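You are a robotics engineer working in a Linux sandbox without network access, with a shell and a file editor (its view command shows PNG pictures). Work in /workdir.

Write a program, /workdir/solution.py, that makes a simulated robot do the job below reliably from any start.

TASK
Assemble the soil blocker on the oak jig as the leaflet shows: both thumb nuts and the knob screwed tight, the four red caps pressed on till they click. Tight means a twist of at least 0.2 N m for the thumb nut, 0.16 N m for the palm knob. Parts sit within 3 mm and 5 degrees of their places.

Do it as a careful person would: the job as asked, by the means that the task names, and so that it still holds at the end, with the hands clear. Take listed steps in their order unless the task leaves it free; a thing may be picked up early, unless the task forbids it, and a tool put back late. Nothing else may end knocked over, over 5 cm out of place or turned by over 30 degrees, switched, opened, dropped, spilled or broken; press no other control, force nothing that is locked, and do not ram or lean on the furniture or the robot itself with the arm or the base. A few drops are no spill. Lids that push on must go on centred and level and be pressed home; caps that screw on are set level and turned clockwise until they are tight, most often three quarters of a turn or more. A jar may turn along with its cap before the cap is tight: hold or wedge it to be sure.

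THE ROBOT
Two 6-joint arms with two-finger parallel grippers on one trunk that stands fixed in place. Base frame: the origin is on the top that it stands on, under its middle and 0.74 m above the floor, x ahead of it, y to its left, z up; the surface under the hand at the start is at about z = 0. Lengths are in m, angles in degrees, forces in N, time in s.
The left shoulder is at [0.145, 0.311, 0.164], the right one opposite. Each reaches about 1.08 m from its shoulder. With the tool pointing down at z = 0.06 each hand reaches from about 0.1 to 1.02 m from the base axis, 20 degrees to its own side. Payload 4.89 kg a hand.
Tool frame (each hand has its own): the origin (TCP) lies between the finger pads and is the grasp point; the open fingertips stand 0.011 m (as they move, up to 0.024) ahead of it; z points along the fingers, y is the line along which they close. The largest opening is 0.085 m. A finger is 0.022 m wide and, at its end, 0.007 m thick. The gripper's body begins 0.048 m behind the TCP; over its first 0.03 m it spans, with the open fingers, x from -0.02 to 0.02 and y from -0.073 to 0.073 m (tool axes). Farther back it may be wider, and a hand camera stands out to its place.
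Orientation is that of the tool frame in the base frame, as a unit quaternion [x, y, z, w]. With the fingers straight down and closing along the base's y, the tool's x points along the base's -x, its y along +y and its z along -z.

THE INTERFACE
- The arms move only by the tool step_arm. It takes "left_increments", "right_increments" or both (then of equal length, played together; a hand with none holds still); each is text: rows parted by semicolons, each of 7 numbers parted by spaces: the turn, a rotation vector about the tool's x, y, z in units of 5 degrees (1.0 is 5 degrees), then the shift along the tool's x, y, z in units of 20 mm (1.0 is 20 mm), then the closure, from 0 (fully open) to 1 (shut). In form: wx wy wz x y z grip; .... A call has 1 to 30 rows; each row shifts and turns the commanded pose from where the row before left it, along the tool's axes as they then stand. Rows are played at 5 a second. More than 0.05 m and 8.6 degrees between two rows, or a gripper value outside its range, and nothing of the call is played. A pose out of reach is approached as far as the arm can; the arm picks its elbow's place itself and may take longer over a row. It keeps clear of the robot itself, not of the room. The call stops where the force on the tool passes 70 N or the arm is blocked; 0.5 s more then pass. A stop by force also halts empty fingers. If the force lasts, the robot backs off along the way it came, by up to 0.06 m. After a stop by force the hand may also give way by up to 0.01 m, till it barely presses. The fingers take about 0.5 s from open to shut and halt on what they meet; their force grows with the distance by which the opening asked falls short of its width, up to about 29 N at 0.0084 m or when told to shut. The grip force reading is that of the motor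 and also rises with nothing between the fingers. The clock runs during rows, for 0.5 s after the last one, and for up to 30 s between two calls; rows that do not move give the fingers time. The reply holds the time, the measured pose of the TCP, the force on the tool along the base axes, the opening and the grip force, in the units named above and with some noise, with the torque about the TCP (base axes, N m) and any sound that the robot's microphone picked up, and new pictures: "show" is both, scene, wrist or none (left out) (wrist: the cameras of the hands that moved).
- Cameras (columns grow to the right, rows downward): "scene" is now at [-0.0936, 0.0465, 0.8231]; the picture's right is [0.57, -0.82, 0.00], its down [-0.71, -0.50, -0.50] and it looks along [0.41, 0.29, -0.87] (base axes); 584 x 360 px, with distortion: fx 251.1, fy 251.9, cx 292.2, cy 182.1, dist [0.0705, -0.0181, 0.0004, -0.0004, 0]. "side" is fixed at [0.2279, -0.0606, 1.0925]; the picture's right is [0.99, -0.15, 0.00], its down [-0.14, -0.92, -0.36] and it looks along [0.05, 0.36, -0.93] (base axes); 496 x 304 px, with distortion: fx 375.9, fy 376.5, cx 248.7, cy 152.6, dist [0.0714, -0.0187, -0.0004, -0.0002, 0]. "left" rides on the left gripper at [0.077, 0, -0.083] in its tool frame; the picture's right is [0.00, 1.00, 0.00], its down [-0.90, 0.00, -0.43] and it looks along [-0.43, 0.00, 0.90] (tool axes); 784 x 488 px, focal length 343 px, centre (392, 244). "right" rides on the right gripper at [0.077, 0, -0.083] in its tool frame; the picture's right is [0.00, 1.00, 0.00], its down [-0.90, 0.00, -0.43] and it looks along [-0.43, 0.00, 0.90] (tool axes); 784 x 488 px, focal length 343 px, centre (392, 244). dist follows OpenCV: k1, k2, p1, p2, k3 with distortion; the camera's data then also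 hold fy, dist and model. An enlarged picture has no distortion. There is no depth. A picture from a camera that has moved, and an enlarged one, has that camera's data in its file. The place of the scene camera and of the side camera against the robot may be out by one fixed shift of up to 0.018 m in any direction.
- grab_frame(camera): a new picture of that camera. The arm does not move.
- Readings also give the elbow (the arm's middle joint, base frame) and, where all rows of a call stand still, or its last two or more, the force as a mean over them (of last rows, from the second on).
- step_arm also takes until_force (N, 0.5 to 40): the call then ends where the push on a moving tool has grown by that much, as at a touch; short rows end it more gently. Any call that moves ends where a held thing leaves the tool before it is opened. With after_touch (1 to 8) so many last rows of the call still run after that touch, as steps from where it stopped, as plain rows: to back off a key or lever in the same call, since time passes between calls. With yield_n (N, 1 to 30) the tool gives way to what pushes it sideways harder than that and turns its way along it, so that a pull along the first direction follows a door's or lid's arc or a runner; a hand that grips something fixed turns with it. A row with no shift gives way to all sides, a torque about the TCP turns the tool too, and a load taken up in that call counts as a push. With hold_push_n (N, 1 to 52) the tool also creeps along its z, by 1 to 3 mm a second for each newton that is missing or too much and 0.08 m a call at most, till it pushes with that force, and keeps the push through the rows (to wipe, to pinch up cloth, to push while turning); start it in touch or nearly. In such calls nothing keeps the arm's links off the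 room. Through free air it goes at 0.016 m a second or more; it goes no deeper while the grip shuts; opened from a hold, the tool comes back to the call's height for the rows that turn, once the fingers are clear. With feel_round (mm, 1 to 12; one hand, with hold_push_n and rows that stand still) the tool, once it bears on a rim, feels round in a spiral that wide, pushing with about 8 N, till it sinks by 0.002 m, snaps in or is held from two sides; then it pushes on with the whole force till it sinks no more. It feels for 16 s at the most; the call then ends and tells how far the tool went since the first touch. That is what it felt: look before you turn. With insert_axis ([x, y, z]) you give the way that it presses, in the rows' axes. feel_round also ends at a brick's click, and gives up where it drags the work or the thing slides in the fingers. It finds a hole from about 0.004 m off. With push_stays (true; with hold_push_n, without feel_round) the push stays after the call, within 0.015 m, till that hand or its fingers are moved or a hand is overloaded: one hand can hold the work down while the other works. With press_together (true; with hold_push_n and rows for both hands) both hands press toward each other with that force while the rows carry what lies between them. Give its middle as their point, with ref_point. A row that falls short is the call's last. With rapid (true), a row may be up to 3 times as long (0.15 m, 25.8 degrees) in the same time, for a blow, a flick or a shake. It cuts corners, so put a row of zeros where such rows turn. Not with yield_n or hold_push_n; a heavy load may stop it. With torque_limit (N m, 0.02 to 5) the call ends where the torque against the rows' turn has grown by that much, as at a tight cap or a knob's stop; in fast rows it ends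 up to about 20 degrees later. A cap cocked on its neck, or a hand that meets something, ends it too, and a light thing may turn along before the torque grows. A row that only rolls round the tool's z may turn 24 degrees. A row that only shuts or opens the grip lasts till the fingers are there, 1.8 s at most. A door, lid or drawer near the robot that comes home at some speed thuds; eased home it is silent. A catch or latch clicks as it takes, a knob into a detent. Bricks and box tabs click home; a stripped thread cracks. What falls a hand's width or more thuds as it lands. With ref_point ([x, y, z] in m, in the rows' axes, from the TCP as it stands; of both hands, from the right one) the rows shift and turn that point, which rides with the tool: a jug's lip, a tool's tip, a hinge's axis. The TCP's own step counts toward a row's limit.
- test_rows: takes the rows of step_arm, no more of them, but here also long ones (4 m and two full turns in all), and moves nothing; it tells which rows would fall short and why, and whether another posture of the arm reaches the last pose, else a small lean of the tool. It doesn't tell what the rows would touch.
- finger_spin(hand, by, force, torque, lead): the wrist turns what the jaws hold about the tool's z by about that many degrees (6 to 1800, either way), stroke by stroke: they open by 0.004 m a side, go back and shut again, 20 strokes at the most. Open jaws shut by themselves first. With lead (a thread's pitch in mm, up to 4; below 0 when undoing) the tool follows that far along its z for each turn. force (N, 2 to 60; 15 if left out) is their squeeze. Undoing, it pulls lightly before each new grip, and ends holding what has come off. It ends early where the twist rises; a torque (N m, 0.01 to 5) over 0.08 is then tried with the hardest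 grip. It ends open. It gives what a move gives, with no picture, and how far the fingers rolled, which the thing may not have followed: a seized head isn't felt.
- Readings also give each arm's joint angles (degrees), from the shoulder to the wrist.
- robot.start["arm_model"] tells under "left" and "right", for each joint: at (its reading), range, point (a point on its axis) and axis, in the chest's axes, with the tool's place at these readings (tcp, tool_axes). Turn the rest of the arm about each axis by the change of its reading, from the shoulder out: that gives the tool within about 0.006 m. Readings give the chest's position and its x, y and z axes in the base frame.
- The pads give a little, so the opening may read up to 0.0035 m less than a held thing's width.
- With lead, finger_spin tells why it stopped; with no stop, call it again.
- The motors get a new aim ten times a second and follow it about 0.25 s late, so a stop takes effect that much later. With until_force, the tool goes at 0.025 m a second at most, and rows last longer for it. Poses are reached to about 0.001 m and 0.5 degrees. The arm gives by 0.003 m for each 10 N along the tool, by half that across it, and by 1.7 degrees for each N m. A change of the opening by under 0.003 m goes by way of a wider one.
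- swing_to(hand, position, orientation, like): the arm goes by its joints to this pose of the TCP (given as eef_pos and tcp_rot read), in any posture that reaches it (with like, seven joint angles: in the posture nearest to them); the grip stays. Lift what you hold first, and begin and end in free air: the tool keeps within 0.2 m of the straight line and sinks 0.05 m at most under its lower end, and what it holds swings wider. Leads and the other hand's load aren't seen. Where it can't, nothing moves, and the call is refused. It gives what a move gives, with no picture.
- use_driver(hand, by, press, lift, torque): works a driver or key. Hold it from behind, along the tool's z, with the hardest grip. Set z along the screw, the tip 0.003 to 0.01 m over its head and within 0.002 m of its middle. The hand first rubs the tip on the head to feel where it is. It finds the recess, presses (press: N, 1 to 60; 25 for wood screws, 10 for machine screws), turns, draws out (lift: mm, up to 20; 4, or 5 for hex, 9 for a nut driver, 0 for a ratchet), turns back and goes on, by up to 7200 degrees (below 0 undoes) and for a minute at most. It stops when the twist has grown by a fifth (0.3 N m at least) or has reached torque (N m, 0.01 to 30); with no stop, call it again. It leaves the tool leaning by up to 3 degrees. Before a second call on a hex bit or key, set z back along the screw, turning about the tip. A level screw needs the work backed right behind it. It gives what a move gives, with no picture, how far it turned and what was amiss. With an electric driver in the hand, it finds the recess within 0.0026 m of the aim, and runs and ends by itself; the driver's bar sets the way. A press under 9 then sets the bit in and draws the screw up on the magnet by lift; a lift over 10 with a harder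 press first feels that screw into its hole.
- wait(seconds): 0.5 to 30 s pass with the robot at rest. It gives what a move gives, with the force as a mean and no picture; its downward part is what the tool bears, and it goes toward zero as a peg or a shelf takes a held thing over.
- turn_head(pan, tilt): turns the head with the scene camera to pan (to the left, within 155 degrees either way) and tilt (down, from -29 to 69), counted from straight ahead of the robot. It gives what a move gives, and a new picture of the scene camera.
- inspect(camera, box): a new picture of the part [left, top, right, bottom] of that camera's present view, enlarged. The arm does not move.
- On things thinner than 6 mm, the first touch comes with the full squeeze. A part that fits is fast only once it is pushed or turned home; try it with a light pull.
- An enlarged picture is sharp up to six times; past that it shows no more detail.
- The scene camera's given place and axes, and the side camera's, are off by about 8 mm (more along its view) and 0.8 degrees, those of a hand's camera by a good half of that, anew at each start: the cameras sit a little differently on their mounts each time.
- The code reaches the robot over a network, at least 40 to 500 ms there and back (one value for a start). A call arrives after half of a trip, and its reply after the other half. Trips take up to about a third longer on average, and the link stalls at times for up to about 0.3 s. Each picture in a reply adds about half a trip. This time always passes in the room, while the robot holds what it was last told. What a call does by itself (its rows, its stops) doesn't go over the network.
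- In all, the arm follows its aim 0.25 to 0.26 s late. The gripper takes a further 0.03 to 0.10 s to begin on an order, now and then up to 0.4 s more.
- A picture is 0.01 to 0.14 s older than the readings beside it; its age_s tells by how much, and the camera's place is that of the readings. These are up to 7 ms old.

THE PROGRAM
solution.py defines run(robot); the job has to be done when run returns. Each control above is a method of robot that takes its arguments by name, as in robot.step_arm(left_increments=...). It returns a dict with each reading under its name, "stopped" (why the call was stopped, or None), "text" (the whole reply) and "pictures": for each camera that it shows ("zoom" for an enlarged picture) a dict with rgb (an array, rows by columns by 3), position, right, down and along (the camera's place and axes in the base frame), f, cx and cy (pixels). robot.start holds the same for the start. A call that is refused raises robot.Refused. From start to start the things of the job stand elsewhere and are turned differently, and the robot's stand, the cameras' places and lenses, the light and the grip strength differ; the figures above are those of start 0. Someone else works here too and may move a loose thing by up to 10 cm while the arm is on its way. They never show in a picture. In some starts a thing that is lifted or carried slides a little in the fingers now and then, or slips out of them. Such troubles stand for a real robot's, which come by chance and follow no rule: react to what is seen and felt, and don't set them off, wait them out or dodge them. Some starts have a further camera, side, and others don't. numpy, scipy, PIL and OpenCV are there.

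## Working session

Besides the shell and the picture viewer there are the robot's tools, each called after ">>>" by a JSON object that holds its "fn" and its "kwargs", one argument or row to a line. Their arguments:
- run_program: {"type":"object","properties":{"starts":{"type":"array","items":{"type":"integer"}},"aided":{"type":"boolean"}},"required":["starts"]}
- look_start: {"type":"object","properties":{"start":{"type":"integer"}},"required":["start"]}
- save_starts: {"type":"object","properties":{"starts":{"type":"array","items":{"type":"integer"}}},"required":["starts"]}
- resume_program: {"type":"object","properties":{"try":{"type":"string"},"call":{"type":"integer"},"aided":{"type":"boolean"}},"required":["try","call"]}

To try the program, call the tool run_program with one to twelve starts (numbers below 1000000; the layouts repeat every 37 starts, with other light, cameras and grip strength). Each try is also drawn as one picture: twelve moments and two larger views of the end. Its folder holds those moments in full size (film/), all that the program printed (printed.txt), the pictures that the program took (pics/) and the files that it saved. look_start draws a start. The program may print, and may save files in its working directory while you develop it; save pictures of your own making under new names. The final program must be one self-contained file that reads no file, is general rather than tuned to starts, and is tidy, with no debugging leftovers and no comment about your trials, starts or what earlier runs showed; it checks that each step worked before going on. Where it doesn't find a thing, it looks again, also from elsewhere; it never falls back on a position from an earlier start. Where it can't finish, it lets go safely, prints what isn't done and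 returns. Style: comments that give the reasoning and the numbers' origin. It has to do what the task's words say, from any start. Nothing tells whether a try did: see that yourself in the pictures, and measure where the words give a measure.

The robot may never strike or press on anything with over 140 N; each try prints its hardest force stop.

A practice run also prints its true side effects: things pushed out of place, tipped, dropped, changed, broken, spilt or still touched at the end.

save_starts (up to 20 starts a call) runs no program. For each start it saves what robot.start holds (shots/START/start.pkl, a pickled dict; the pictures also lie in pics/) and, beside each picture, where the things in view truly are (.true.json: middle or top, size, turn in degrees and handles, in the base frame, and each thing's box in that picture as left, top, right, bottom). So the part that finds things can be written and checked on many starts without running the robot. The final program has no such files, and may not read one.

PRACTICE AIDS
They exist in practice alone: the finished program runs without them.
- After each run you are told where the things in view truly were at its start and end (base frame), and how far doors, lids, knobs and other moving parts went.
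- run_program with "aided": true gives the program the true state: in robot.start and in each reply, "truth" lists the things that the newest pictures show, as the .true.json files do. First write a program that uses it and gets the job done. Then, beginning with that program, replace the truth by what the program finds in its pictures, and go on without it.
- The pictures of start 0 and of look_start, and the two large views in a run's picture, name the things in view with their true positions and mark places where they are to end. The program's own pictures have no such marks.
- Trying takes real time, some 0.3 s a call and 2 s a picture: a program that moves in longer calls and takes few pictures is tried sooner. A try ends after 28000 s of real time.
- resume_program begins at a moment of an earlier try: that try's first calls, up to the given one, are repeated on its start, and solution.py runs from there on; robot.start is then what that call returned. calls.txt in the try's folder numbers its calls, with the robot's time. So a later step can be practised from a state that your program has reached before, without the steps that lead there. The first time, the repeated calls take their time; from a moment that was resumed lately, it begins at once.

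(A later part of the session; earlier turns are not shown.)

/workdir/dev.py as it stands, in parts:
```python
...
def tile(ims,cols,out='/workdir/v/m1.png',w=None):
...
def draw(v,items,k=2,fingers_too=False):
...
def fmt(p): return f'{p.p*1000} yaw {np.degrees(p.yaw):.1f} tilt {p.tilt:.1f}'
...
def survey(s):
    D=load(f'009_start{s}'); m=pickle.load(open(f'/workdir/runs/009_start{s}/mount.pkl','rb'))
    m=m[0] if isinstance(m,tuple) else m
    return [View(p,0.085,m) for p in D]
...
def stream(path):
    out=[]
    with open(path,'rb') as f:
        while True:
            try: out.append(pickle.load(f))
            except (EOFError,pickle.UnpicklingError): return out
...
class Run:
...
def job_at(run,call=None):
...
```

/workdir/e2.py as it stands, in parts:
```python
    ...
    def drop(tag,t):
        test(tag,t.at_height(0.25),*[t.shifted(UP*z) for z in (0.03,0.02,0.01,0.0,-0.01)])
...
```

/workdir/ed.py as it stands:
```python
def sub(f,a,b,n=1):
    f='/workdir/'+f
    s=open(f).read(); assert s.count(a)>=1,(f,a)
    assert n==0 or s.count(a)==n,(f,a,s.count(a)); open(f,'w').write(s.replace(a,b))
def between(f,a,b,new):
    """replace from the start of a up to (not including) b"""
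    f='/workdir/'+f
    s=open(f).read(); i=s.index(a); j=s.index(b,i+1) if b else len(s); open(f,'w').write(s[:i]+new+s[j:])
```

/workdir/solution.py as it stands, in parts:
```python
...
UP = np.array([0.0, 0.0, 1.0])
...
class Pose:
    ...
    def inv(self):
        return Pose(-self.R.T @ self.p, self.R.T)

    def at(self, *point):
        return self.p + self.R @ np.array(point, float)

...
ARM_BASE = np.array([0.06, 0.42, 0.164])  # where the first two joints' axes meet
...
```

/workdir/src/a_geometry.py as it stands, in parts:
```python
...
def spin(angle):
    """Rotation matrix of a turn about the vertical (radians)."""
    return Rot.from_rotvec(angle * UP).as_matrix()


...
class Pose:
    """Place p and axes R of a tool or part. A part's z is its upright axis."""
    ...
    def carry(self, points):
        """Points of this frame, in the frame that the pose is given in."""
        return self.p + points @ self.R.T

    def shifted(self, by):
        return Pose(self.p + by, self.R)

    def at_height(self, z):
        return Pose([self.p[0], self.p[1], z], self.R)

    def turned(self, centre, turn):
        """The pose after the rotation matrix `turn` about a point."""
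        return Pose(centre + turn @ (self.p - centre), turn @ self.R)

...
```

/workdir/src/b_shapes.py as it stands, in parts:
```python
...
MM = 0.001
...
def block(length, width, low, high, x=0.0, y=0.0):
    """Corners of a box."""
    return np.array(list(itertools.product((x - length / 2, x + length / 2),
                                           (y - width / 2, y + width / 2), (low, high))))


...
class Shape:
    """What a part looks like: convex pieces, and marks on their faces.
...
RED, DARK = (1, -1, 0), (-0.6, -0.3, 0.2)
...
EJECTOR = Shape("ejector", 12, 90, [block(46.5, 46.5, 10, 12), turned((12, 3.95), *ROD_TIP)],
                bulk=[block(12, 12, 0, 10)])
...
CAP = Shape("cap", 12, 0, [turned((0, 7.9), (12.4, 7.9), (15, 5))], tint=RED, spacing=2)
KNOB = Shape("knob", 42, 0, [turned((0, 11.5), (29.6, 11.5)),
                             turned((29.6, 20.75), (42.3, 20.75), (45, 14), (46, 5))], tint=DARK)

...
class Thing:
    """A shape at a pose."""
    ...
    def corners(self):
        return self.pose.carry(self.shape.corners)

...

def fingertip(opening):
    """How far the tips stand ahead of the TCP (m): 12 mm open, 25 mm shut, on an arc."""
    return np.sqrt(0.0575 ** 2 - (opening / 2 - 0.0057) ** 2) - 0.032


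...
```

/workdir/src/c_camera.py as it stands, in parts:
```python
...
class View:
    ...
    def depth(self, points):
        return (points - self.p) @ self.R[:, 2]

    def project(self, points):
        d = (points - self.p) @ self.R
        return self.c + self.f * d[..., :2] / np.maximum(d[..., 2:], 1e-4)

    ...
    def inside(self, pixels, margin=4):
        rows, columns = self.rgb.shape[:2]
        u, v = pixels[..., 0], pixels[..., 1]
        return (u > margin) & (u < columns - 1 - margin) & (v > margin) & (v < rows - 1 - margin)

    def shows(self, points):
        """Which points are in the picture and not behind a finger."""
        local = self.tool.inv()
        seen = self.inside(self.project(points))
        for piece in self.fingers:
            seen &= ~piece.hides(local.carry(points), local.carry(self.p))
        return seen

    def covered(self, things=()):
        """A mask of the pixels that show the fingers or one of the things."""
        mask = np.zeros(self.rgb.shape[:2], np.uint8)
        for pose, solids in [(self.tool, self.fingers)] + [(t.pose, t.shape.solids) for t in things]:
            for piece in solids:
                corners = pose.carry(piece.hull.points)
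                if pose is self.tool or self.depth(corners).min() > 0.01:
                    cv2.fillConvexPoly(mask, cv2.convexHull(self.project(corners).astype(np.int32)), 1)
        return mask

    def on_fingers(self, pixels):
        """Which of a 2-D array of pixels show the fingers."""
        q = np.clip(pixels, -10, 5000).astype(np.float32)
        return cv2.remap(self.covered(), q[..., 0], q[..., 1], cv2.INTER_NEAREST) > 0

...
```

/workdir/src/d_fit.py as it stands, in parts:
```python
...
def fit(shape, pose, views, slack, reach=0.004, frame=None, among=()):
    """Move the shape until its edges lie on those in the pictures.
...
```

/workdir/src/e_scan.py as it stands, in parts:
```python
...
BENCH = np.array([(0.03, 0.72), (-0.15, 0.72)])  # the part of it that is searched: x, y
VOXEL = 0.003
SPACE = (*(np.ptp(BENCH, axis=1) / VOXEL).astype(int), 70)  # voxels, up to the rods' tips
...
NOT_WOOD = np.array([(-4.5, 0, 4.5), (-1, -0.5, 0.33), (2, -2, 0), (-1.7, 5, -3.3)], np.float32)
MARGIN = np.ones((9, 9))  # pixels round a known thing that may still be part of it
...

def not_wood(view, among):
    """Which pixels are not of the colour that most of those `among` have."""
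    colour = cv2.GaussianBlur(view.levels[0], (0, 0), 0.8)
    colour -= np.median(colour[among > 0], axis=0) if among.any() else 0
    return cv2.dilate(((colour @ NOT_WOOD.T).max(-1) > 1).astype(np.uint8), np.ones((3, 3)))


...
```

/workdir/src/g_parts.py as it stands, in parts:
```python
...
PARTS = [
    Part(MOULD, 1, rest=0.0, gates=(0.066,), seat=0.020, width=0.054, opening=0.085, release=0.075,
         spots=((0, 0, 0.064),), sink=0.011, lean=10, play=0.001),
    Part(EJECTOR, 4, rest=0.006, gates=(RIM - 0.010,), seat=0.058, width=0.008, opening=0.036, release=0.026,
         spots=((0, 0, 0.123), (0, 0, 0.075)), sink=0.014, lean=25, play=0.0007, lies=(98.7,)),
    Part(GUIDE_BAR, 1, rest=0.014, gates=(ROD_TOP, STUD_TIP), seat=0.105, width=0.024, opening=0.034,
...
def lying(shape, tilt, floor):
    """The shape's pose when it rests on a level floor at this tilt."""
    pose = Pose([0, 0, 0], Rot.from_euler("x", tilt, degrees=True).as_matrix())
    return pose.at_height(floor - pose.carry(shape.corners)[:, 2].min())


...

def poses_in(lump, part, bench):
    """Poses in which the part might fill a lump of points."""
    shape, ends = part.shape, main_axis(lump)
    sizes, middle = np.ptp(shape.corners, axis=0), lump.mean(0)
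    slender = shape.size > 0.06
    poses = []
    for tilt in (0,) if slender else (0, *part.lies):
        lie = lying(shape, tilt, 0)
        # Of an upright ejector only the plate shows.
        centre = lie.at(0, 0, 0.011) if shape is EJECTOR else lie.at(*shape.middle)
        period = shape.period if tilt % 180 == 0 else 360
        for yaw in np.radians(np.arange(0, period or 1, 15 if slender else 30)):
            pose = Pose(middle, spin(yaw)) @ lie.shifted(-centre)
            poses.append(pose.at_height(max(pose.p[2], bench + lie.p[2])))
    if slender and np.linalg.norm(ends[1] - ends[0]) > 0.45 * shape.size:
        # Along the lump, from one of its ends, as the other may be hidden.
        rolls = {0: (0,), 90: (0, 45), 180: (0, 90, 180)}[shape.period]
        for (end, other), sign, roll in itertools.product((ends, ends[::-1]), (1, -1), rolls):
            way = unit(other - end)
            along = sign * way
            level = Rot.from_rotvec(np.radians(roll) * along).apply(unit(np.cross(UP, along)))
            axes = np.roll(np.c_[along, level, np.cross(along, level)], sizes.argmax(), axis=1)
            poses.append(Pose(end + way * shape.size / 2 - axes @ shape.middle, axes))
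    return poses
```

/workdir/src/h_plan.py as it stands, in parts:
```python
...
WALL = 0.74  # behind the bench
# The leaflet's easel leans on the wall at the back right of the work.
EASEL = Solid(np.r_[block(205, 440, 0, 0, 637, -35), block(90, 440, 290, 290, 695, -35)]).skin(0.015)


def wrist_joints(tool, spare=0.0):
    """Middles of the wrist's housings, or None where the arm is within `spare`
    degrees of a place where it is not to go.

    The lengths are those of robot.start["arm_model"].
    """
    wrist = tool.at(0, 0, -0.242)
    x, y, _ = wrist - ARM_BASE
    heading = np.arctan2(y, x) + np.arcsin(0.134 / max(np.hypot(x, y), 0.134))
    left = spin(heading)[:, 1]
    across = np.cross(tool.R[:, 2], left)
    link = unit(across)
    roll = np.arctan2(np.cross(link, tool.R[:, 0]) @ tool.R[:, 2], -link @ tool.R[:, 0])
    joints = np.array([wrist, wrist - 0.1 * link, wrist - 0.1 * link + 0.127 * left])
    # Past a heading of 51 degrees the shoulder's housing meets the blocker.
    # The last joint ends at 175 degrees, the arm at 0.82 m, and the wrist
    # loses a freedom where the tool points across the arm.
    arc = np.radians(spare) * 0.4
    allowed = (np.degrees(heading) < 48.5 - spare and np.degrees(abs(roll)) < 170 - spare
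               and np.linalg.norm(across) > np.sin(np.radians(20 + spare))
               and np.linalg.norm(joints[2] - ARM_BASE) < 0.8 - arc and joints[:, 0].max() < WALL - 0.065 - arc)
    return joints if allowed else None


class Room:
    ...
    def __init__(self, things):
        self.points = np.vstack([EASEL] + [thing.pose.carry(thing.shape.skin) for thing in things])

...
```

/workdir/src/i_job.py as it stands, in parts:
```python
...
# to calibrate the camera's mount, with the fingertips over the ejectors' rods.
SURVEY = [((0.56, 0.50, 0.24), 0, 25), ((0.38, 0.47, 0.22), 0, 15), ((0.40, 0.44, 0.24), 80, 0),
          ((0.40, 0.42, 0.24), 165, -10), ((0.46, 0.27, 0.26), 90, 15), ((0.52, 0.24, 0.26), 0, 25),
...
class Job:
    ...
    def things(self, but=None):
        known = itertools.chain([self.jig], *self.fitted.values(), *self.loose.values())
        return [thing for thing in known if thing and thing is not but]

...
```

View /workdir/v/m1.png

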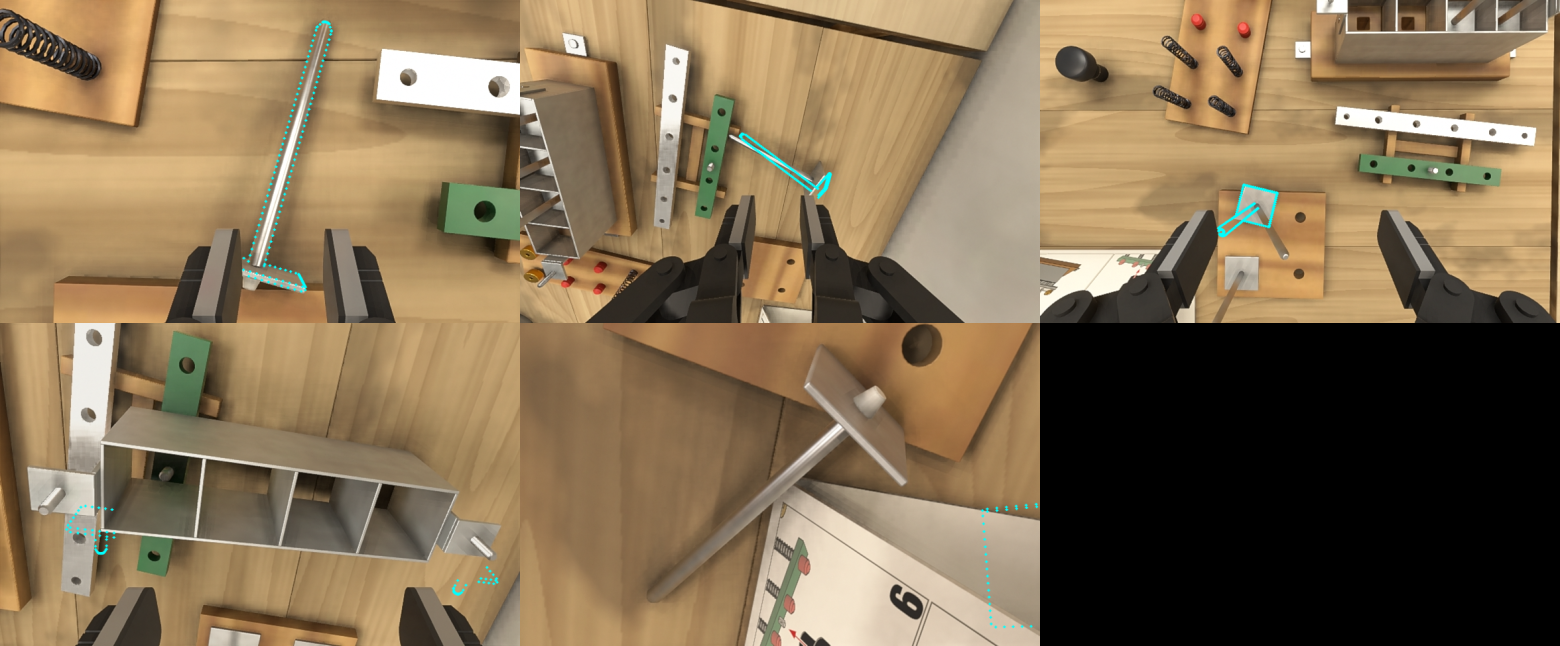

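```bash
cd /workdir && python - <<'E'
from ed import *
between('src/e_scan.py','def not_wood(',None,'''class Backdrop:
    """The bench as it was first seen, against which a fallen part stands out by its colour."""

    def __init__(self, views, things, height):
        self.height = height
        self.wood = np.median(np.vstack([view.levels[2].reshape(-1, 3) for view in views]), axis=0)
        seen, odd = np.zeros((2, *SPACE[:2]), np.uint8)
        for view in views:
            seen |= self.layer(1 - view.covered(), view, 0)
            odd |= self.layer(self.not_wood(view) & (1 - cv2.dilate(view.covered(things), MARGIN)), view, 0)
        odd = cv2.dilate(cv2.morphologyEx(odd, cv2.MORPH_OPEN, np.ones((3, 3))), np.ones((3, 3)))
        row, column = ((ARM_BASE[:2] - BENCH[:, 0]) / VOXEL).astype(int)
        cv2.circle(odd, (int(column), int(row)), int(0.09 / VOXEL), 1, -1)  # the arm's foot mirrors the wood
        self.plain = seen & (1 - odd)

    def not_wood(self, view):
        colour = cv2.GaussianBlur(view.levels[0], (0, 0), 0.8) - self.wood
        return cv2.dilate(((colour @ NOT_WOOD.T).max(-1) > 1).astype(np.uint8), np.ones((3, 3)))

    def to_picture(self, view, level):
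        """The homography from a layer of voxels to the view's pixels."""
        lens = np.array([[view.f, 0, view.c[0]], [0, view.f, view.c[1]], [0, 0, 1]])
        corner = [*BENCH[:, 0], self.height + level * VOXEL] - view.p
        return lens @ view.R.T @ np.c_[[0, VOXEL, 0], [VOXEL, 0, 0], corner]

    def layer(self, mask, view, level):
        return cv2.warpPerspective(mask, self.to_picture(view, level), SPACE[1::-1],
                                   flags=cv2.INTER_NEAREST | cv2.WARP_INVERSE_MAP)

    def evidence(self, view, things):
        """Where the view ought to show plain wood, 1 if it does and 2 if not; elsewhere 0."""
        free = cv2.warpPerspective(self.plain, self.to_picture(view, 0), view.rgb.shape[1::-1])
        return (free & (1 - cv2.dilate(view.covered(things), MARGIN))) * (1 + self.not_wood(view))

    def lumps(self, views, things):
        """The points of each lump of voxels where the views agree on something unknown."""
        hits, misses = np.zeros((2, *SPACE), np.uint8)
        for view in views:
            evidence = self.evidence(view, things)
            for k in range(SPACE[2]):
                layer = self.layer(evidence, view, k + 0.5)
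                hits[..., k] += layer == 2
                misses[..., k] += layer == 1
        filled = (hits >= 2) & (hits >= 4 * misses)
        labels, count = ndimage.label(ndimage.binary_dilation(filled, iterations=2))
        points = [*BENCH[:, 0], self.height + VOXEL / 2] + VOXEL * np.argwhere(filled)
        found = [points[labels[filled] == k + 1] for k in range(count)]
        return sorted((lump for lump in found if len(lump) >= 30), key=len, reverse=True)  # a cap fills 100

    def fill(self, lump, shape, lies, views, things):
        """For each of the lies, the pose near it in which the shape's outline best
        stays within the lump's in all views. Random poses are bred for that."""
        maps = []
        for view in views:
            evidence = self.evidence(view, things)
            outside = cv2.distanceTransform((evidence < 2).astype(np.uint8), cv2.DIST_L2, 3)
            outside *= view.depth(lump.mean(0)) / view.f / MM
            maps.append(np.where(evidence == 0, 1.5, np.where(evidence == 2, 0, 1 + outside.clip(0, 7))))
        random, count, found = np.random.default_rng(0), 1500, []
        skin = random.choice(shape.skin, 80) - shape.middle
        for lie in lies:
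            turns = Rot.from_rotvec(np.outer(random.uniform(0, 2 * np.pi, count), UP)) * Rot.from_matrix(lie.R)
            middles = random.choice(lump, count) - turns.apply(random.choice(skin, count))
            for spread in np.geomspace(0.012, 0.0005, 20):
                points = middles[:, None] + skin @ turns.as_matrix().transpose(0, 2, 1)
                clearance = points[..., 2].min(1) - self.height
                rise = np.outer(np.maximum(-clearance, 0), UP)
                points, middles = points + rise[:, None], middles + rise
                cost = 20 * clearance.clip(0)  # things tend to lie low
                for view, costs in zip(views, maps):
                    q = view.project(points).clip(-10, 5000).astype(np.float32)
                    cost += cv2.remap(costs.astype(np.float32), q[..., 0], q[..., 1], cv2.INTER_NEAREST,
                                      borderValue=1.5).mean(1) / len(views)
                best = np.repeat(np.argsort(cost)[:count // 10], 10)
                pose = Pose(middles[best[0]], turns[best[0]].as_matrix()) @ Pose(-shape.middle)
                shift, turn = spread * random.normal(size=(2, count, 3)) * random.uniform(size=(count, 1))
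                middles, turns = middles[best] + shift, Rot.from_rotvec(3 * turn / shape.size) * turns[best]
            found.append(pose)
        return found


''')
between('src/g_parts.py','def poses_in(',None,'''def poses_about(point, part, bench):
    """The ways in which a part may rest that looks like a round lump at this point."""
    shape, poses = part.shape, []
    for tilt in (0, *part.lies):
        lie = lying(shape, tilt, 0)
        # The rod of a standing ejector mirrors the wood; only its plate shows.
        centre = lie.at(0, 0, 0.011) if shape is EJECTOR else lie.at(*shape.middle)
        if shape.size < 0.06 or tilt < 45 and shape.period != 180:
            for yaw in np.arange(0, 360 if tilt % 180 else shape.period or 1, 20):
                pose = Pose(point, spin(np.radians(yaw))) @ lie.shifted(-centre)
                poses.append(pose.at_height(max(pose.p[2], bench + lie.p[2])))
    return poses


''')
sub('src/g_parts.py','lies=(98.7,)','lies=(29, 98.7)')
between('src/h_plan.py',"# The leaflet's easel","\n\ndef wrist_joints","")
sub('src/b_shapes.py','''def fingertip(opening):''','''# The leaflet's easel leans on the wall at the back right of the work.
EASEL = Thing(Shape("easel", 0, 0, [np.r_[block(205, 440, 0, 0), block(90, 440, 290, 290, x=58)]], spacing=50),
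              Pose([0.637, -0.035, 0]))


def fingertip(opening):''')
sub('src/h_plan.py',"np.vstack([EASEL] + [thing.pose.carry(thing.shape.skin) for thing in things])","np.vstack([thing.pose.carry(thing.shape.skin) for thing in things])")
sub('src/i_job.py',"known = itertools.chain([self.jig], ","known = itertools.chain([EASEL, self.jig], ")
sub('src/i_job.py',"((0.56, 0.50, 0.24), 0, 25)","((0.545, 0.50, 0.24), 0, 25)")
E
cat > t33.py <<'E'
from dev import *
P={p.shape.name:p for p in PARTS}
def test(run,call,ns,name,close,drop=None):
    R=Run(run); S=stream(R.dir+'/states.pkl'); j0=job_at(run,S[0]['calls']); j=job_at(run,call); part=P[name]; j.suspects=j0.suspects=[]
    if drop: drop(j)
    t=time.time(); B=Backdrop([R.view(n) for n in range(9)],j0.things(),j.bench)
    W=[R.view(n) for n in ns]; L=B.lumps(W,j.things()); print(run,name,len(L),time.time()-t)
    for l in L[:3]: print('  ',len(l),l.mean(0)*1000,np.ptp(l,axis=0)*1000)
    t=time.time(); V=[R.view(n) for n in close]; G=poses_about(L[0].mean(0),part,j.bench)
    if part.shape.size>0.06:
        G2=B.fill(L[0],part.shape,[lying(part.shape,t,0) for t in (0,*part.lies)],W+V,j.things()); G+=G2
        for g in G2: print('     fill',fmt(g))
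    print('   fill',time.time()-t)
    F=[fit(part.shape,g,V,(6,6,6,10,10,10),reach=0.008 if part.shape.size>0.06 else 0.004,among=j.things()) for g in G]
    F.sort(key=lambda f:-np.nan_to_num(f[1])); print('   fits',len(F),time.time()-t)
    for p,q in F[:3]: print('     ',round(q,2),fmt(p),p.at(*part.shape.middle)*1000)
    return draw(V[0],[(part.shape,F[0][0])],k=1)
if __name__=='__main__':
    def noknob(j): j.loose[P['knob']]=[]; j.fitted[P['knob']]=[]
    ims=[test('036_start5',251,range(63,71),'ejector',(71,72,73)),test('036_start5',251,range(76,80),'ejector',(76,77,78,79)),test('036_start5',186,range(46,50),'ejector',(46,48,49)),
      test('036_start5',44,range(13,17),'mould',(17,18,19),lambda j:j.loose[P['mould']].clear()),test('035_start0',133,range(32,36),'ejector',(36,37,38)),
      test('035_start8',1586,range(137,149),'knob',(149,150,151),noknob)]
    tile(ims,3,w=520)
E
python t33.py
```

```text
036_start5 ejector 1 3.9789390563964844
   570 [416.   319.98  23.95] [132.  57.  60.]
     fill [251.26 376.17   3.7 ] yaw 73.8 tilt 22.6
     fill [281.39 368.02   1.05] yaw 62.9 tilt 14.8
     fill [275.96 370.49  26.37] yaw 68.1 tilt 97.7
   fill 12.243913412094116
   fits 26 18.8210506439209
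      0.25 [271.85 369.3   19.39] yaw 70.2 tilt 94.7 [338.13 345.56  13.56]
      0.11 [417.51 321.79  14.16] yaw -44.7 tilt 28.5 [395.97 295.79  76.22]
      0.1 [419.6  312.16  18.46] yaw -147.2 tilt 34.3 [396.52 344.58  76.83]
036_start5 ejector 1 2.1669423580169678
   1016 [554.88 500.42  36.82] [123.  72. 117.]
     fill [440.14 537.32   0.84] yaw -136.8 tilt 14.2
     fill [433.38 546.49   0.64] yaw 39.3 tilt 18.2
     fill [587.57 492.59  26.94] yaw -110.7 tilt 93.4
   fill 8.674723625183105
   fits 26 15.941126108169556
      0.67 [588.7  492.71  22.75] yaw -110.0 tilt 93.0 [522.41 516.84  19.06]
      0.25 [441.7  536.34   2.36] yaw -136.6 tilt 13.7 [457.45 530.57  70.99]
      0.24 [433.97 546.17  -1.24] yaw 37.5 tilt 17.6 [451.76 534.33  66.1 ]
036_start5 ejector 3 2.259106159210205
   2759 [480.05 260.08  27.17] [60. 54. 66.]
   80 [474.34 271.09 124.06] [18. 18. 54.]
   33 [501.82 305.91 137.12] [15.  6. 27.]
     fill [474.22 265.27  10.31] yaw -20.1 tilt 40.6
     fill [467.15 265.52  15.78] yaw 72.3 tilt 55.9
     fill [463.49 267.09  18.82] yaw 75.5 tilt 65.2
   fill 7.838733196258545
   fits 26 14.92038369178772
      0.89 [480.71 256.83  16.  ] yaw 161.2 tilt 22.8 [489.7  282.63  81.16]
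      0.89 [480.72 256.82  15.98] yaw 161.1 tilt 22.8 [489.72 282.63  81.14]
      0.51 [481.8  256.31  17.13] yaw 163.3 tilt 24.4 [482.83 285.48  81.47]
036_start5 mould 4 2.4804370403289795
   14442 [549.79 508.    83.2 ] [297. 105. 153.]
   1330 [548.56 457.72 182.59] [84. 57. 66.]
   49 [449.63 451.22  14.51] [ 9. 15. 30.]
     fill [733.06 442.25  28.87] yaw -52.9 tilt 15.4
   fill 2.72571063041687
   fits 1 2.7451844215393066
      nan [733.06 442.25  28.87] yaw -52.9 tilt 15.4 [742.73 432.19  79.48]
035_start0 ejector 7 2.2311642169952393
   7876 [656.33 175.07  54.67] [108.  63. 177.]
   494 [569.74 195.45  61.39] [ 33.  36. 120.]
   68 [595.81  47.34  44.3 ] [  3.  21. 117.]
     fill [692.66 180.67   6.34] yaw 19.9 tilt 36.5
     fill [693.93 178.54   6.16] yaw -67.8 tilt 35.7
     fill [648.65 181.5   66.17] yaw 9.7 tilt 118.4
   fill 6.406371355056763
   fits 26 6.740562438964844
      nan [656.33 175.07  43.67] yaw 0.0 tilt 0.0 [656.33 175.07 114.32]
      nan [656.33 175.07  43.67] yaw 20.0 tilt 0.0 [656.33 175.07 114.32]
      nan [656.33 175.07  43.67] yaw 40.0 tilt 0.0 [656.33 175.07 114.32]
035_start8 knob 2 3.699558734893799
   2702 [202.93 352.62  26.14] [75. 57. 84.]
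   1336 [194.86 331.61 181.58] [87. 42. 81.]
   fill 0.06996369361877441
   fits 38 7.050994396209717
      0.55 [204.28 329.48  13.54] yaw -167.7 tilt 78.0 [199.15 351.39  18.3 ]
      0.39 [203.26 331.54  12.98] yaw -173.2 tilt 64.2 [199.92 351.99  22.98]
      0.23 [209.32 333.59  12.52] yaw -158.3 tilt 63.6 [201.86 352.79  22.74]
```

View /workdir/v/m1.png

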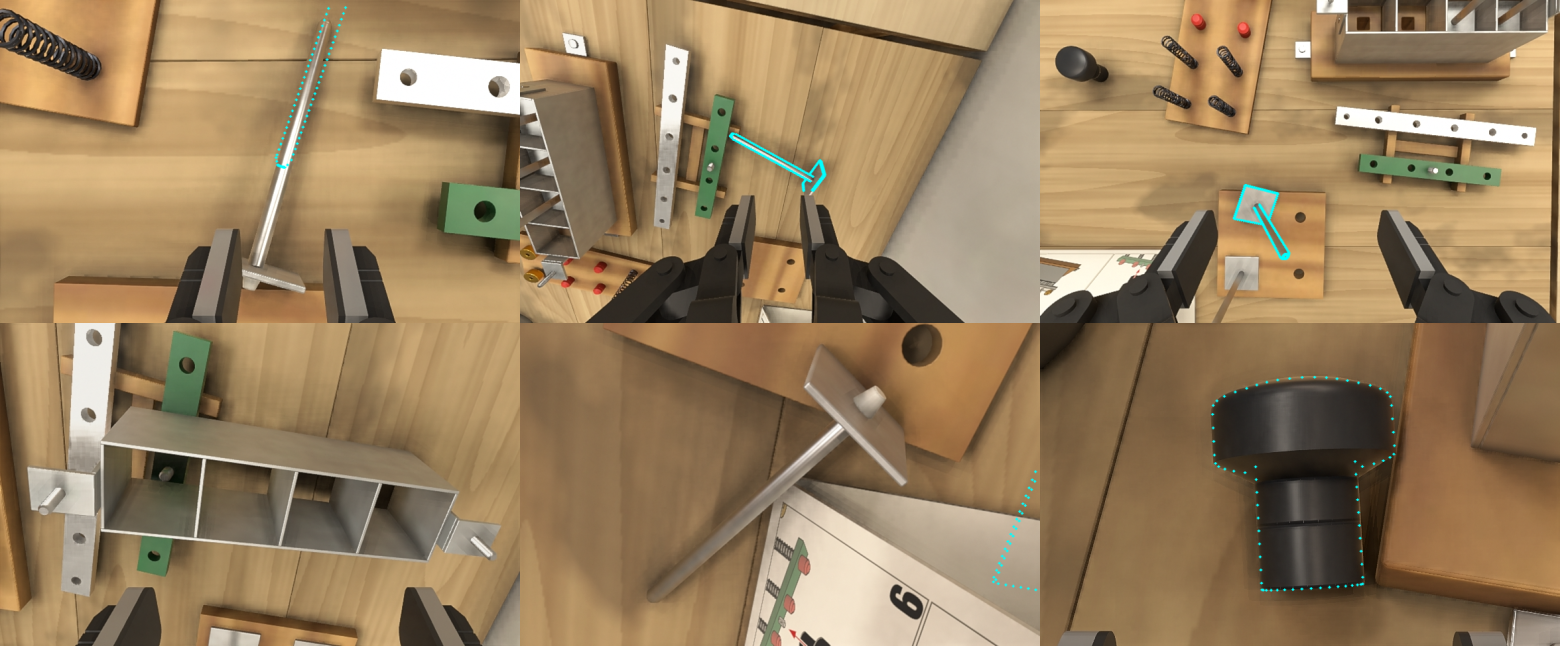

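```bash
cd /workdir && python - <<'E'
from ed import *
between('src/c_camera.py','''                corners = pose.carry(piece.hull.points)
                if pose is''','''        return mask
''','''                corners = pose.carry(piece.hull.points)
                depth = self.depth(corners)[:, None] - 0.01
                ahead = depth[:, 0] > 0
                if ahead.any():  # what is behind the lens is cut off
                    share = depth[ahead, None] / (depth[ahead, None] - depth[~ahead])
                    cuts = corners[ahead, None] + share * (corners[~ahead] - corners[ahead, None])
                    outline = self.project(np.vstack([corners[ahead], *cuts])).astype(np.int32)
                    cv2.fillConvexPoly(mask, cv2.convexHull(outline), 1)
''')
sub('src/e_scan.py',"self.wood = np.median(np.vstack([view.levels[2].reshape(-1, 3) for view in views]), axis=0)",
"self.wood = np.median(np.vstack([view.levels[0][view.covered(things) == 0][::20] for view in views])\n                              @ NOT_WOOD.T, axis=0)")
sub('src/e_scan.py','''        colour = cv2.GaussianBlur(view.levels[0], (0, 0), 0.8) - self.wood
        return cv2.dilate(((colour @ NOT_WOOD.T).max(-1) > 1).astype(np.uint8), np.ones((3, 3)))''','''        signals = cv2.GaussianBlur(view.levels[0], (0, 0), 0.8) @ NOT_WOOD.T - self.wood
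        return cv2.dilate((signals.max(-1) > 1).astype(np.uint8), np.ones((3, 3)))''')
sub('src/e_scan.py',"maps.append(np.where(evidence == 0, 1.5, np.where(evidence == 2, 0, 1 + outside.clip(0, 7))))","maps.append(np.where(evidence == 0, outside.clip(0, 4), outside.clip(0, 8)).astype(np.float32))")
sub('src/e_scan.py','''cv2.remap(costs.astype(np.float32), q[..., 0], q[..., 1], cv2.INTER_NEAREST,
                                      borderValue=1.5)''','''cv2.remap(costs, q[..., 0], q[..., 1], cv2.INTER_NEAREST,
                                      borderValue=4)''')
sub('src/g_parts.py','lies=(29, 98.7)','lies=(23, 98.7)')
E
python t33.py
```

```text
036_start5 ejector 1 4.258329629898071
   593 [417.61 319.42  23.69] [135.  57.  60.]
     fill [445.19 310.24   3.18] yaw -63.9 tilt 8.8
     fill [446.66 312.81  26.85] yaw 101.5 tilt 68.4
     fill [463.5  303.9   33.33] yaw -119.5 tilt 103.2
   fill 10.73082971572876
   fits 26 16.50229263305664
      0.43 [465.37 306.07  26.58] yaw -113.8 tilt 99.9 [398.4  325.    14.45]
      0.27 [444.24 302.69  29.25] yaw 111.1 tilt 70.5 [510.08 292.53  52.78]
      0.11 [445.63 310.56   4.2 ] yaw -68.3 tilt 9.4 [448.56 299.39  73.9 ]
036_start5 ejector 1 2.0453872680664062
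   1042 [555.27 500.2   36.55] [123.  75. 117.]
     fill [577.63 500.04   0.72] yaw -67.1 tilt 16.6
     fill [577.83 500.89   0.98] yaw -66.6 tilt 17.0
     fill [587.7  493.48  27.17] yaw -110.2 tilt 93.5
   fill 8.041823863983154
   fits 26 13.608466625213623
      0.67 [588.7  492.71  22.76] yaw -110.0 tilt 93.0 [522.4  516.84  19.09]
      0.23 [555.85 503.81  30.45] yaw 70.2 tilt 4.7 [555.83 497.97 100.86]
      0.23 [562.13 500.29  24.04] yaw -109.2 tilt 24.1 [535.94 512.28  88.55]
036_start5 ejector 3 1.6839685440063477
   2786 [480.15 259.97  27.15] [60. 54. 66.]
   82 [474.44 271.1  123.63] [18. 18. 57.]
   33 [501.82 305.91 137.12] [15.  6. 27.]
     fill [484.87 258.37   5.  ] yaw 160.3 tilt 9.9
     fill [493.61 257.19   3.53] yaw -105.7 tilt 26.4
     fill [463.57 266.2   18.64] yaw 75.5 tilt 64.3
   fill 4.4879350662231445
   fits 26 10.561264276504517
      0.89 [480.71 256.83  16.02] yaw 161.2 tilt 22.7 [489.69 282.63  81.17]
      0.71 [481.56 256.82  15.39] yaw 162.6 tilt 21.0 [485.31 281.85  81.35]
      0.61 [480.74 257.6   15.54] yaw 161.8 tilt 18.6 [488.46 278.77  82.5 ]
036_start5 mould 4 3.1216816902160645
   14677 [549.72 507.99  83.14] [297. 105. 153.]
   1367 [548.44 457.68 182.48] [84. 57. 66.]
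   51 [449.65 451.41  14.88] [ 9. 15. 30.]
     fill [517.89 514.93  17.78] yaw -1.3 tilt 10.2
   fill 3.0413811206817627
   fits 1 3.441035509109497
      0.82 [510.57 510.84  15.53] yaw -1.6 tilt 8.3 [518.06 510.05  67.49]
035_start0 ejector 5 2.900275707244873
   111 [560.7  203.65  56.1 ] [27. 18. 48.]
   74 [382.95 355.34  18.33] [18. 45. 39.]
   50 [381.42 438.24  26.35] [30. 63. 51.]
     fill [583.69 188.16   1.16] yaw 18.8 tilt 24.1
     fill [560.36 198.12  21.91] yaw 58.7 tilt 67.7
     fill [575.65 210.51  39.27] yaw -23.0 tilt 105.2
   fill 7.376852750778198
   fits 26 12.024578332901001
      0.42 [578.74 208.51  41.63] yaw -27.3 tilt 104.6 [541.36 151.27  23.82]
      0.42 [559.08 196.7   24.37] yaw 56.5 tilt 69.5 [611.12 155.83  49.14]
      0.2 [577.53 184.55   3.72] yaw 19.7 tilt 23.0 [553.54 198.2   68.76]
035_start8 knob 2 5.596281290054321
   2753 [202.92 352.9   26.24] [78. 60. 84.]
   1499 [191.43 331.46 177.19] [105.  42. 129.]
   fill 0.0772099494934082
   fits 38 7.746459484100342
      0.52 [204.23 329.48  13.25] yaw -167.4 tilt 77.8 [199.17 351.39  18.1 ]
      0.4 [203.3  331.57  13.44] yaw -172.8 tilt 64.3 [199.9  352.02  23.41]
      0.24 [209.19 333.44  13.7 ] yaw -159.0 tilt 64.0 [201.8  352.75  23.78]
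```

View /workdir/v/m1.png

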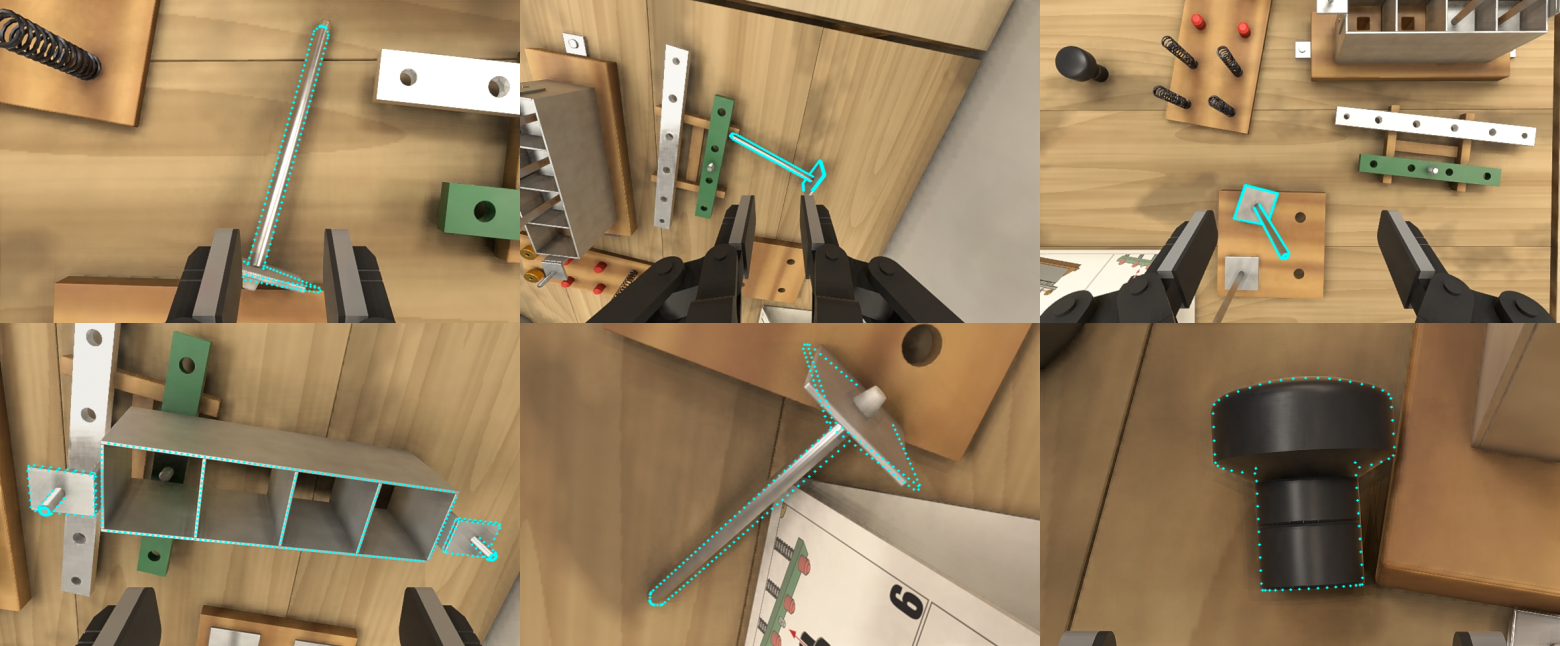

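```bash
cd /workdir && cat > t34.py <<'E'
from dev import *
R=Run('035_start8'); f=[f for f in R.fits if f['who']=='examine'][-1]; V=[R.view(n) for n in (149,150,151)]; j=job_at('035_start8',1586)
j.loose[PARTS[-1]]=[]; j.fitted[PARTS[-1]]=[]
best=None
for z0,r1,zh in [(29.5,11.6,29.6),(22,17,29.6),(23.5,18,29.6),(24,20,29.6),(25,17,29.6),(24,18,31),(24,20,31),(25,20,30.5),(23,16,29.6)]:
    S=Shape("knob", 42, 0, [turned((0, 11.5), (z0, 11.5)),turned((z0,11.5),(zh,r1)),turned((zh, 20.75), (42.3, 20.75), (45, 14), (46, 5))], tint=DARK)
    p,q=fit(S,Pose(*f['end']),V,(3,3,3,5,5,5),among=j.things()); print(z0,r1,zh,round(q,2),fmt(p))
    if not best or q>best[0]: best=(q,S,p)
ims=[draw(v,[best[1:]],k=1) for v in V]
for s in range(0,20,2):
    try: views=survey(s)
    except Exception as e: print(s,e); continue
    B=Backdrop(views,[],0.001); odd=(B.plain==0)
    x=BENCH[0,0]+VOXEL*np.array([np.argmax(odd[150:,int((y+0.15)/VOXEL)])+150 for y in (-0.05,0.05,0.12)])
    y=[BENCH[1,0]+VOXEL*(60+np.argmin(odd[int((xx-0.03)/VOXEL),60:])) for xx in (0.58,0.66)]
    print(s,'front',x*1000,'side',np.array(y)*1000)
tile(ims,3,w=520)
E
python t34.py
```

```text
29.5 11.6 29.6 0.69 [204.04 330.44  11.57] yaw -163.9 tilt 71.1
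22 17 29.6 0.62 [204.05 330.44  11.56] yaw -164.2 tilt 71.1
23.5 18 29.6 0.7 [204.04 330.43  11.53] yaw -164.4 tilt 71.3
24 20 29.6 0.68 [204.04 330.43  11.51] yaw -163.9 tilt 71.0
25 17 29.6 0.64 [204.05 330.44  11.58] yaw -163.9 tilt 71.1
24 18 31 0.64 [203.88 330.69  11.35] yaw -164.7 tilt 68.5
24 20 31 0.61 [203.96 330.66  11.37] yaw -164.3 tilt 68.4
25 20 30.5 0.62 [203.99 330.6   11.48] yaw -164.1 tilt 69.0
23 16 29.6 0.63 [204.05 330.47  11.54] yaw -164.4 tilt 71.1
0 front [549. 549. 549.] side [171. 171.]
2 front [549. 549. 549.] side [171. 171.]
4 front [480. 549. 549.] side [267. 171.]
6 [Errno 2] No such file or directory: '/workdir/runs/009_start6/D.pkl'
8 [Errno 2] No such file or directory: '/workdir/runs/009_start8/D.pkl'
10 [Errno 2] No such file or directory: '/workdir/runs/009_start10/D.pkl'
12 [Errno 2] No such file or directory: '/workdir/runs/009_start12/D.pkl'
14 [Errno 2] No such file or directory: '/workdir/runs/009_start14/D.pkl'
16 [Errno 2] No such file or directory: '/workdir/runs/009_start16/D.pkl'
18 [Errno 2] No such file or directory: '/workdir/runs/009_start18/D.pkl'
```

View /workdir/v/m1.png

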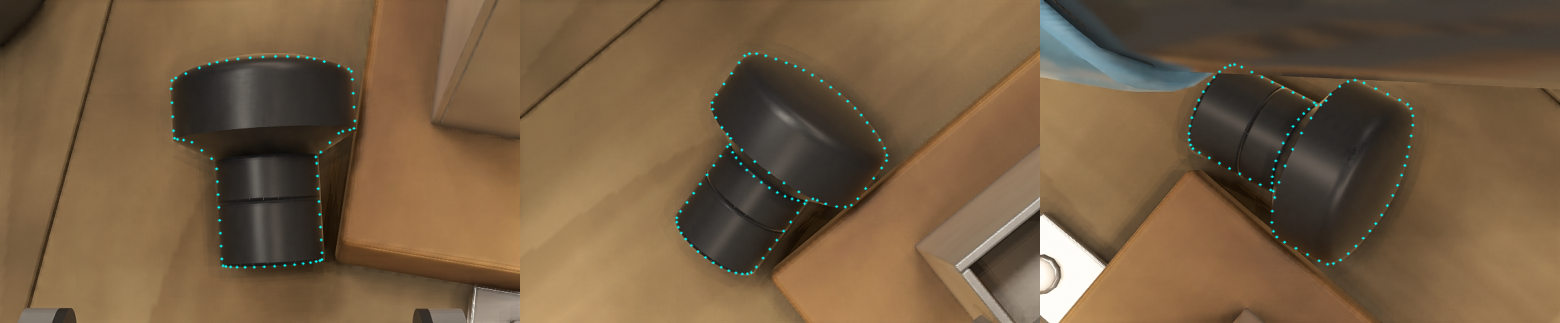

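```bash
cd /workdir && python - <<'E'
from ed import *
sub('src/b_shapes.py','''[turned((0, 11.5), (29.6, 11.5)),
                             turned((29.6''','''[turned((0, 11.5), (23.5, 11.5)), turned((23.5, 11.5), (29.6, 18)),
                             turned((29.6''')
sub('src/b_shapes.py',"np.r_[block(205, 440, 0, 0), block(90, 440, 290, 290, x=58)]], spacing=50),\n              Pose([0.637, -0.035, 0]))","np.r_[block(190, 430, 0, 0), block(90, 430, 290, 290, x=50)]], spacing=50),\n              Pose([0.645, -0.043, 0]))")
E
cat > t35.py <<'E'
from dev import *
def ortho(views,frame,w,h,z,k=2):
    x,y=np.meshgrid(np.arange(-w*k,w*k)/k/1000,np.arange(h*k,-h*k,-1)/k/1000); P=frame.carry(np.dstack([x,y,0*x])); P[...,2]=z
    out=[]
    for v in views:
        q=v.project(P); im=cv2.remap(v.rgb,q[...,0].astype(np.float32),q[...,1].astype(np.float32),cv2.INTER_CUBIC).astype(float)
        im[~v.inside(q)|v.on_fingers(q)]=np.nan; out.append(im)
    im=np.nan_to_num(np.nanmedian(out,axis=0))
    for t in range(-w//20*20,w,20): im[:,(t+w)*k:(t+w)*k+1]*=0.8 if t else 0.3
    for t in range(-h//20*20,h,20): im[(h-t)*k:(h-t)*k+1]*=0.8 if t else 0.3
    return im
R=Run('036_start1'); j=job_at('036_start1',19); L=lambda i:np.array([t.pose.p for t in j.loose[PARTS[i]]])
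d=L(4).mean(0)-L(6).mean(0); tray=Pose(L(6).mean(0),spin(np.arctan2(d[1],d[0]))); print(tray.inv().carry(np.vstack([L(4),L(6),L(3)]))*1000)
stand=Pose(L(1).mean(0),spin(j.loose[PARTS[1]][0].pose.yaw)); rest=Pose((L(2)[0]+L(5)[0])/2,spin(j.loose[PARTS[2]][0].pose.yaw))
print(rest.inv().carry(np.vstack([L(2),L(5)]))*1000)
late=[R.view(n) for n in (90,91,92,93)]; early=[R.view(n) for n in range(9)]
ims=[ortho(late,tray,200,80,j.bench+0.008),ortho(early,stand,200,80,j.bench+0.016),ortho(late+early[:0],rest,200,80,j.bench+0.014),cv2.resize(late[0].rgb,None,fx=0.655,fy=0.655)]
tile(ims,2)
E
python t35.py 2>&1 | grep -v -i warn
```

```text
  im=np.nan_to_num(np.nanmedian(out,axis=0))
[[ 85.46  31.86   0.98]
 [ 85.54 -32.04   1.02]
 [142.6  -31.91   1.13]
 [142.58  32.1   -1.22]
 [-28.43 -31.95  -0.08]
 [-28.44  32.01   0.01]
 [ 28.39  31.92   0.01]
 [ 28.48 -31.98   0.06]
 [-85.2  -31.75  -0.05]
 [-85.18  32.01   0.04]]
[[ -0.13  29.95   0.26]
 [  0.13 -29.95  -0.26]]
```

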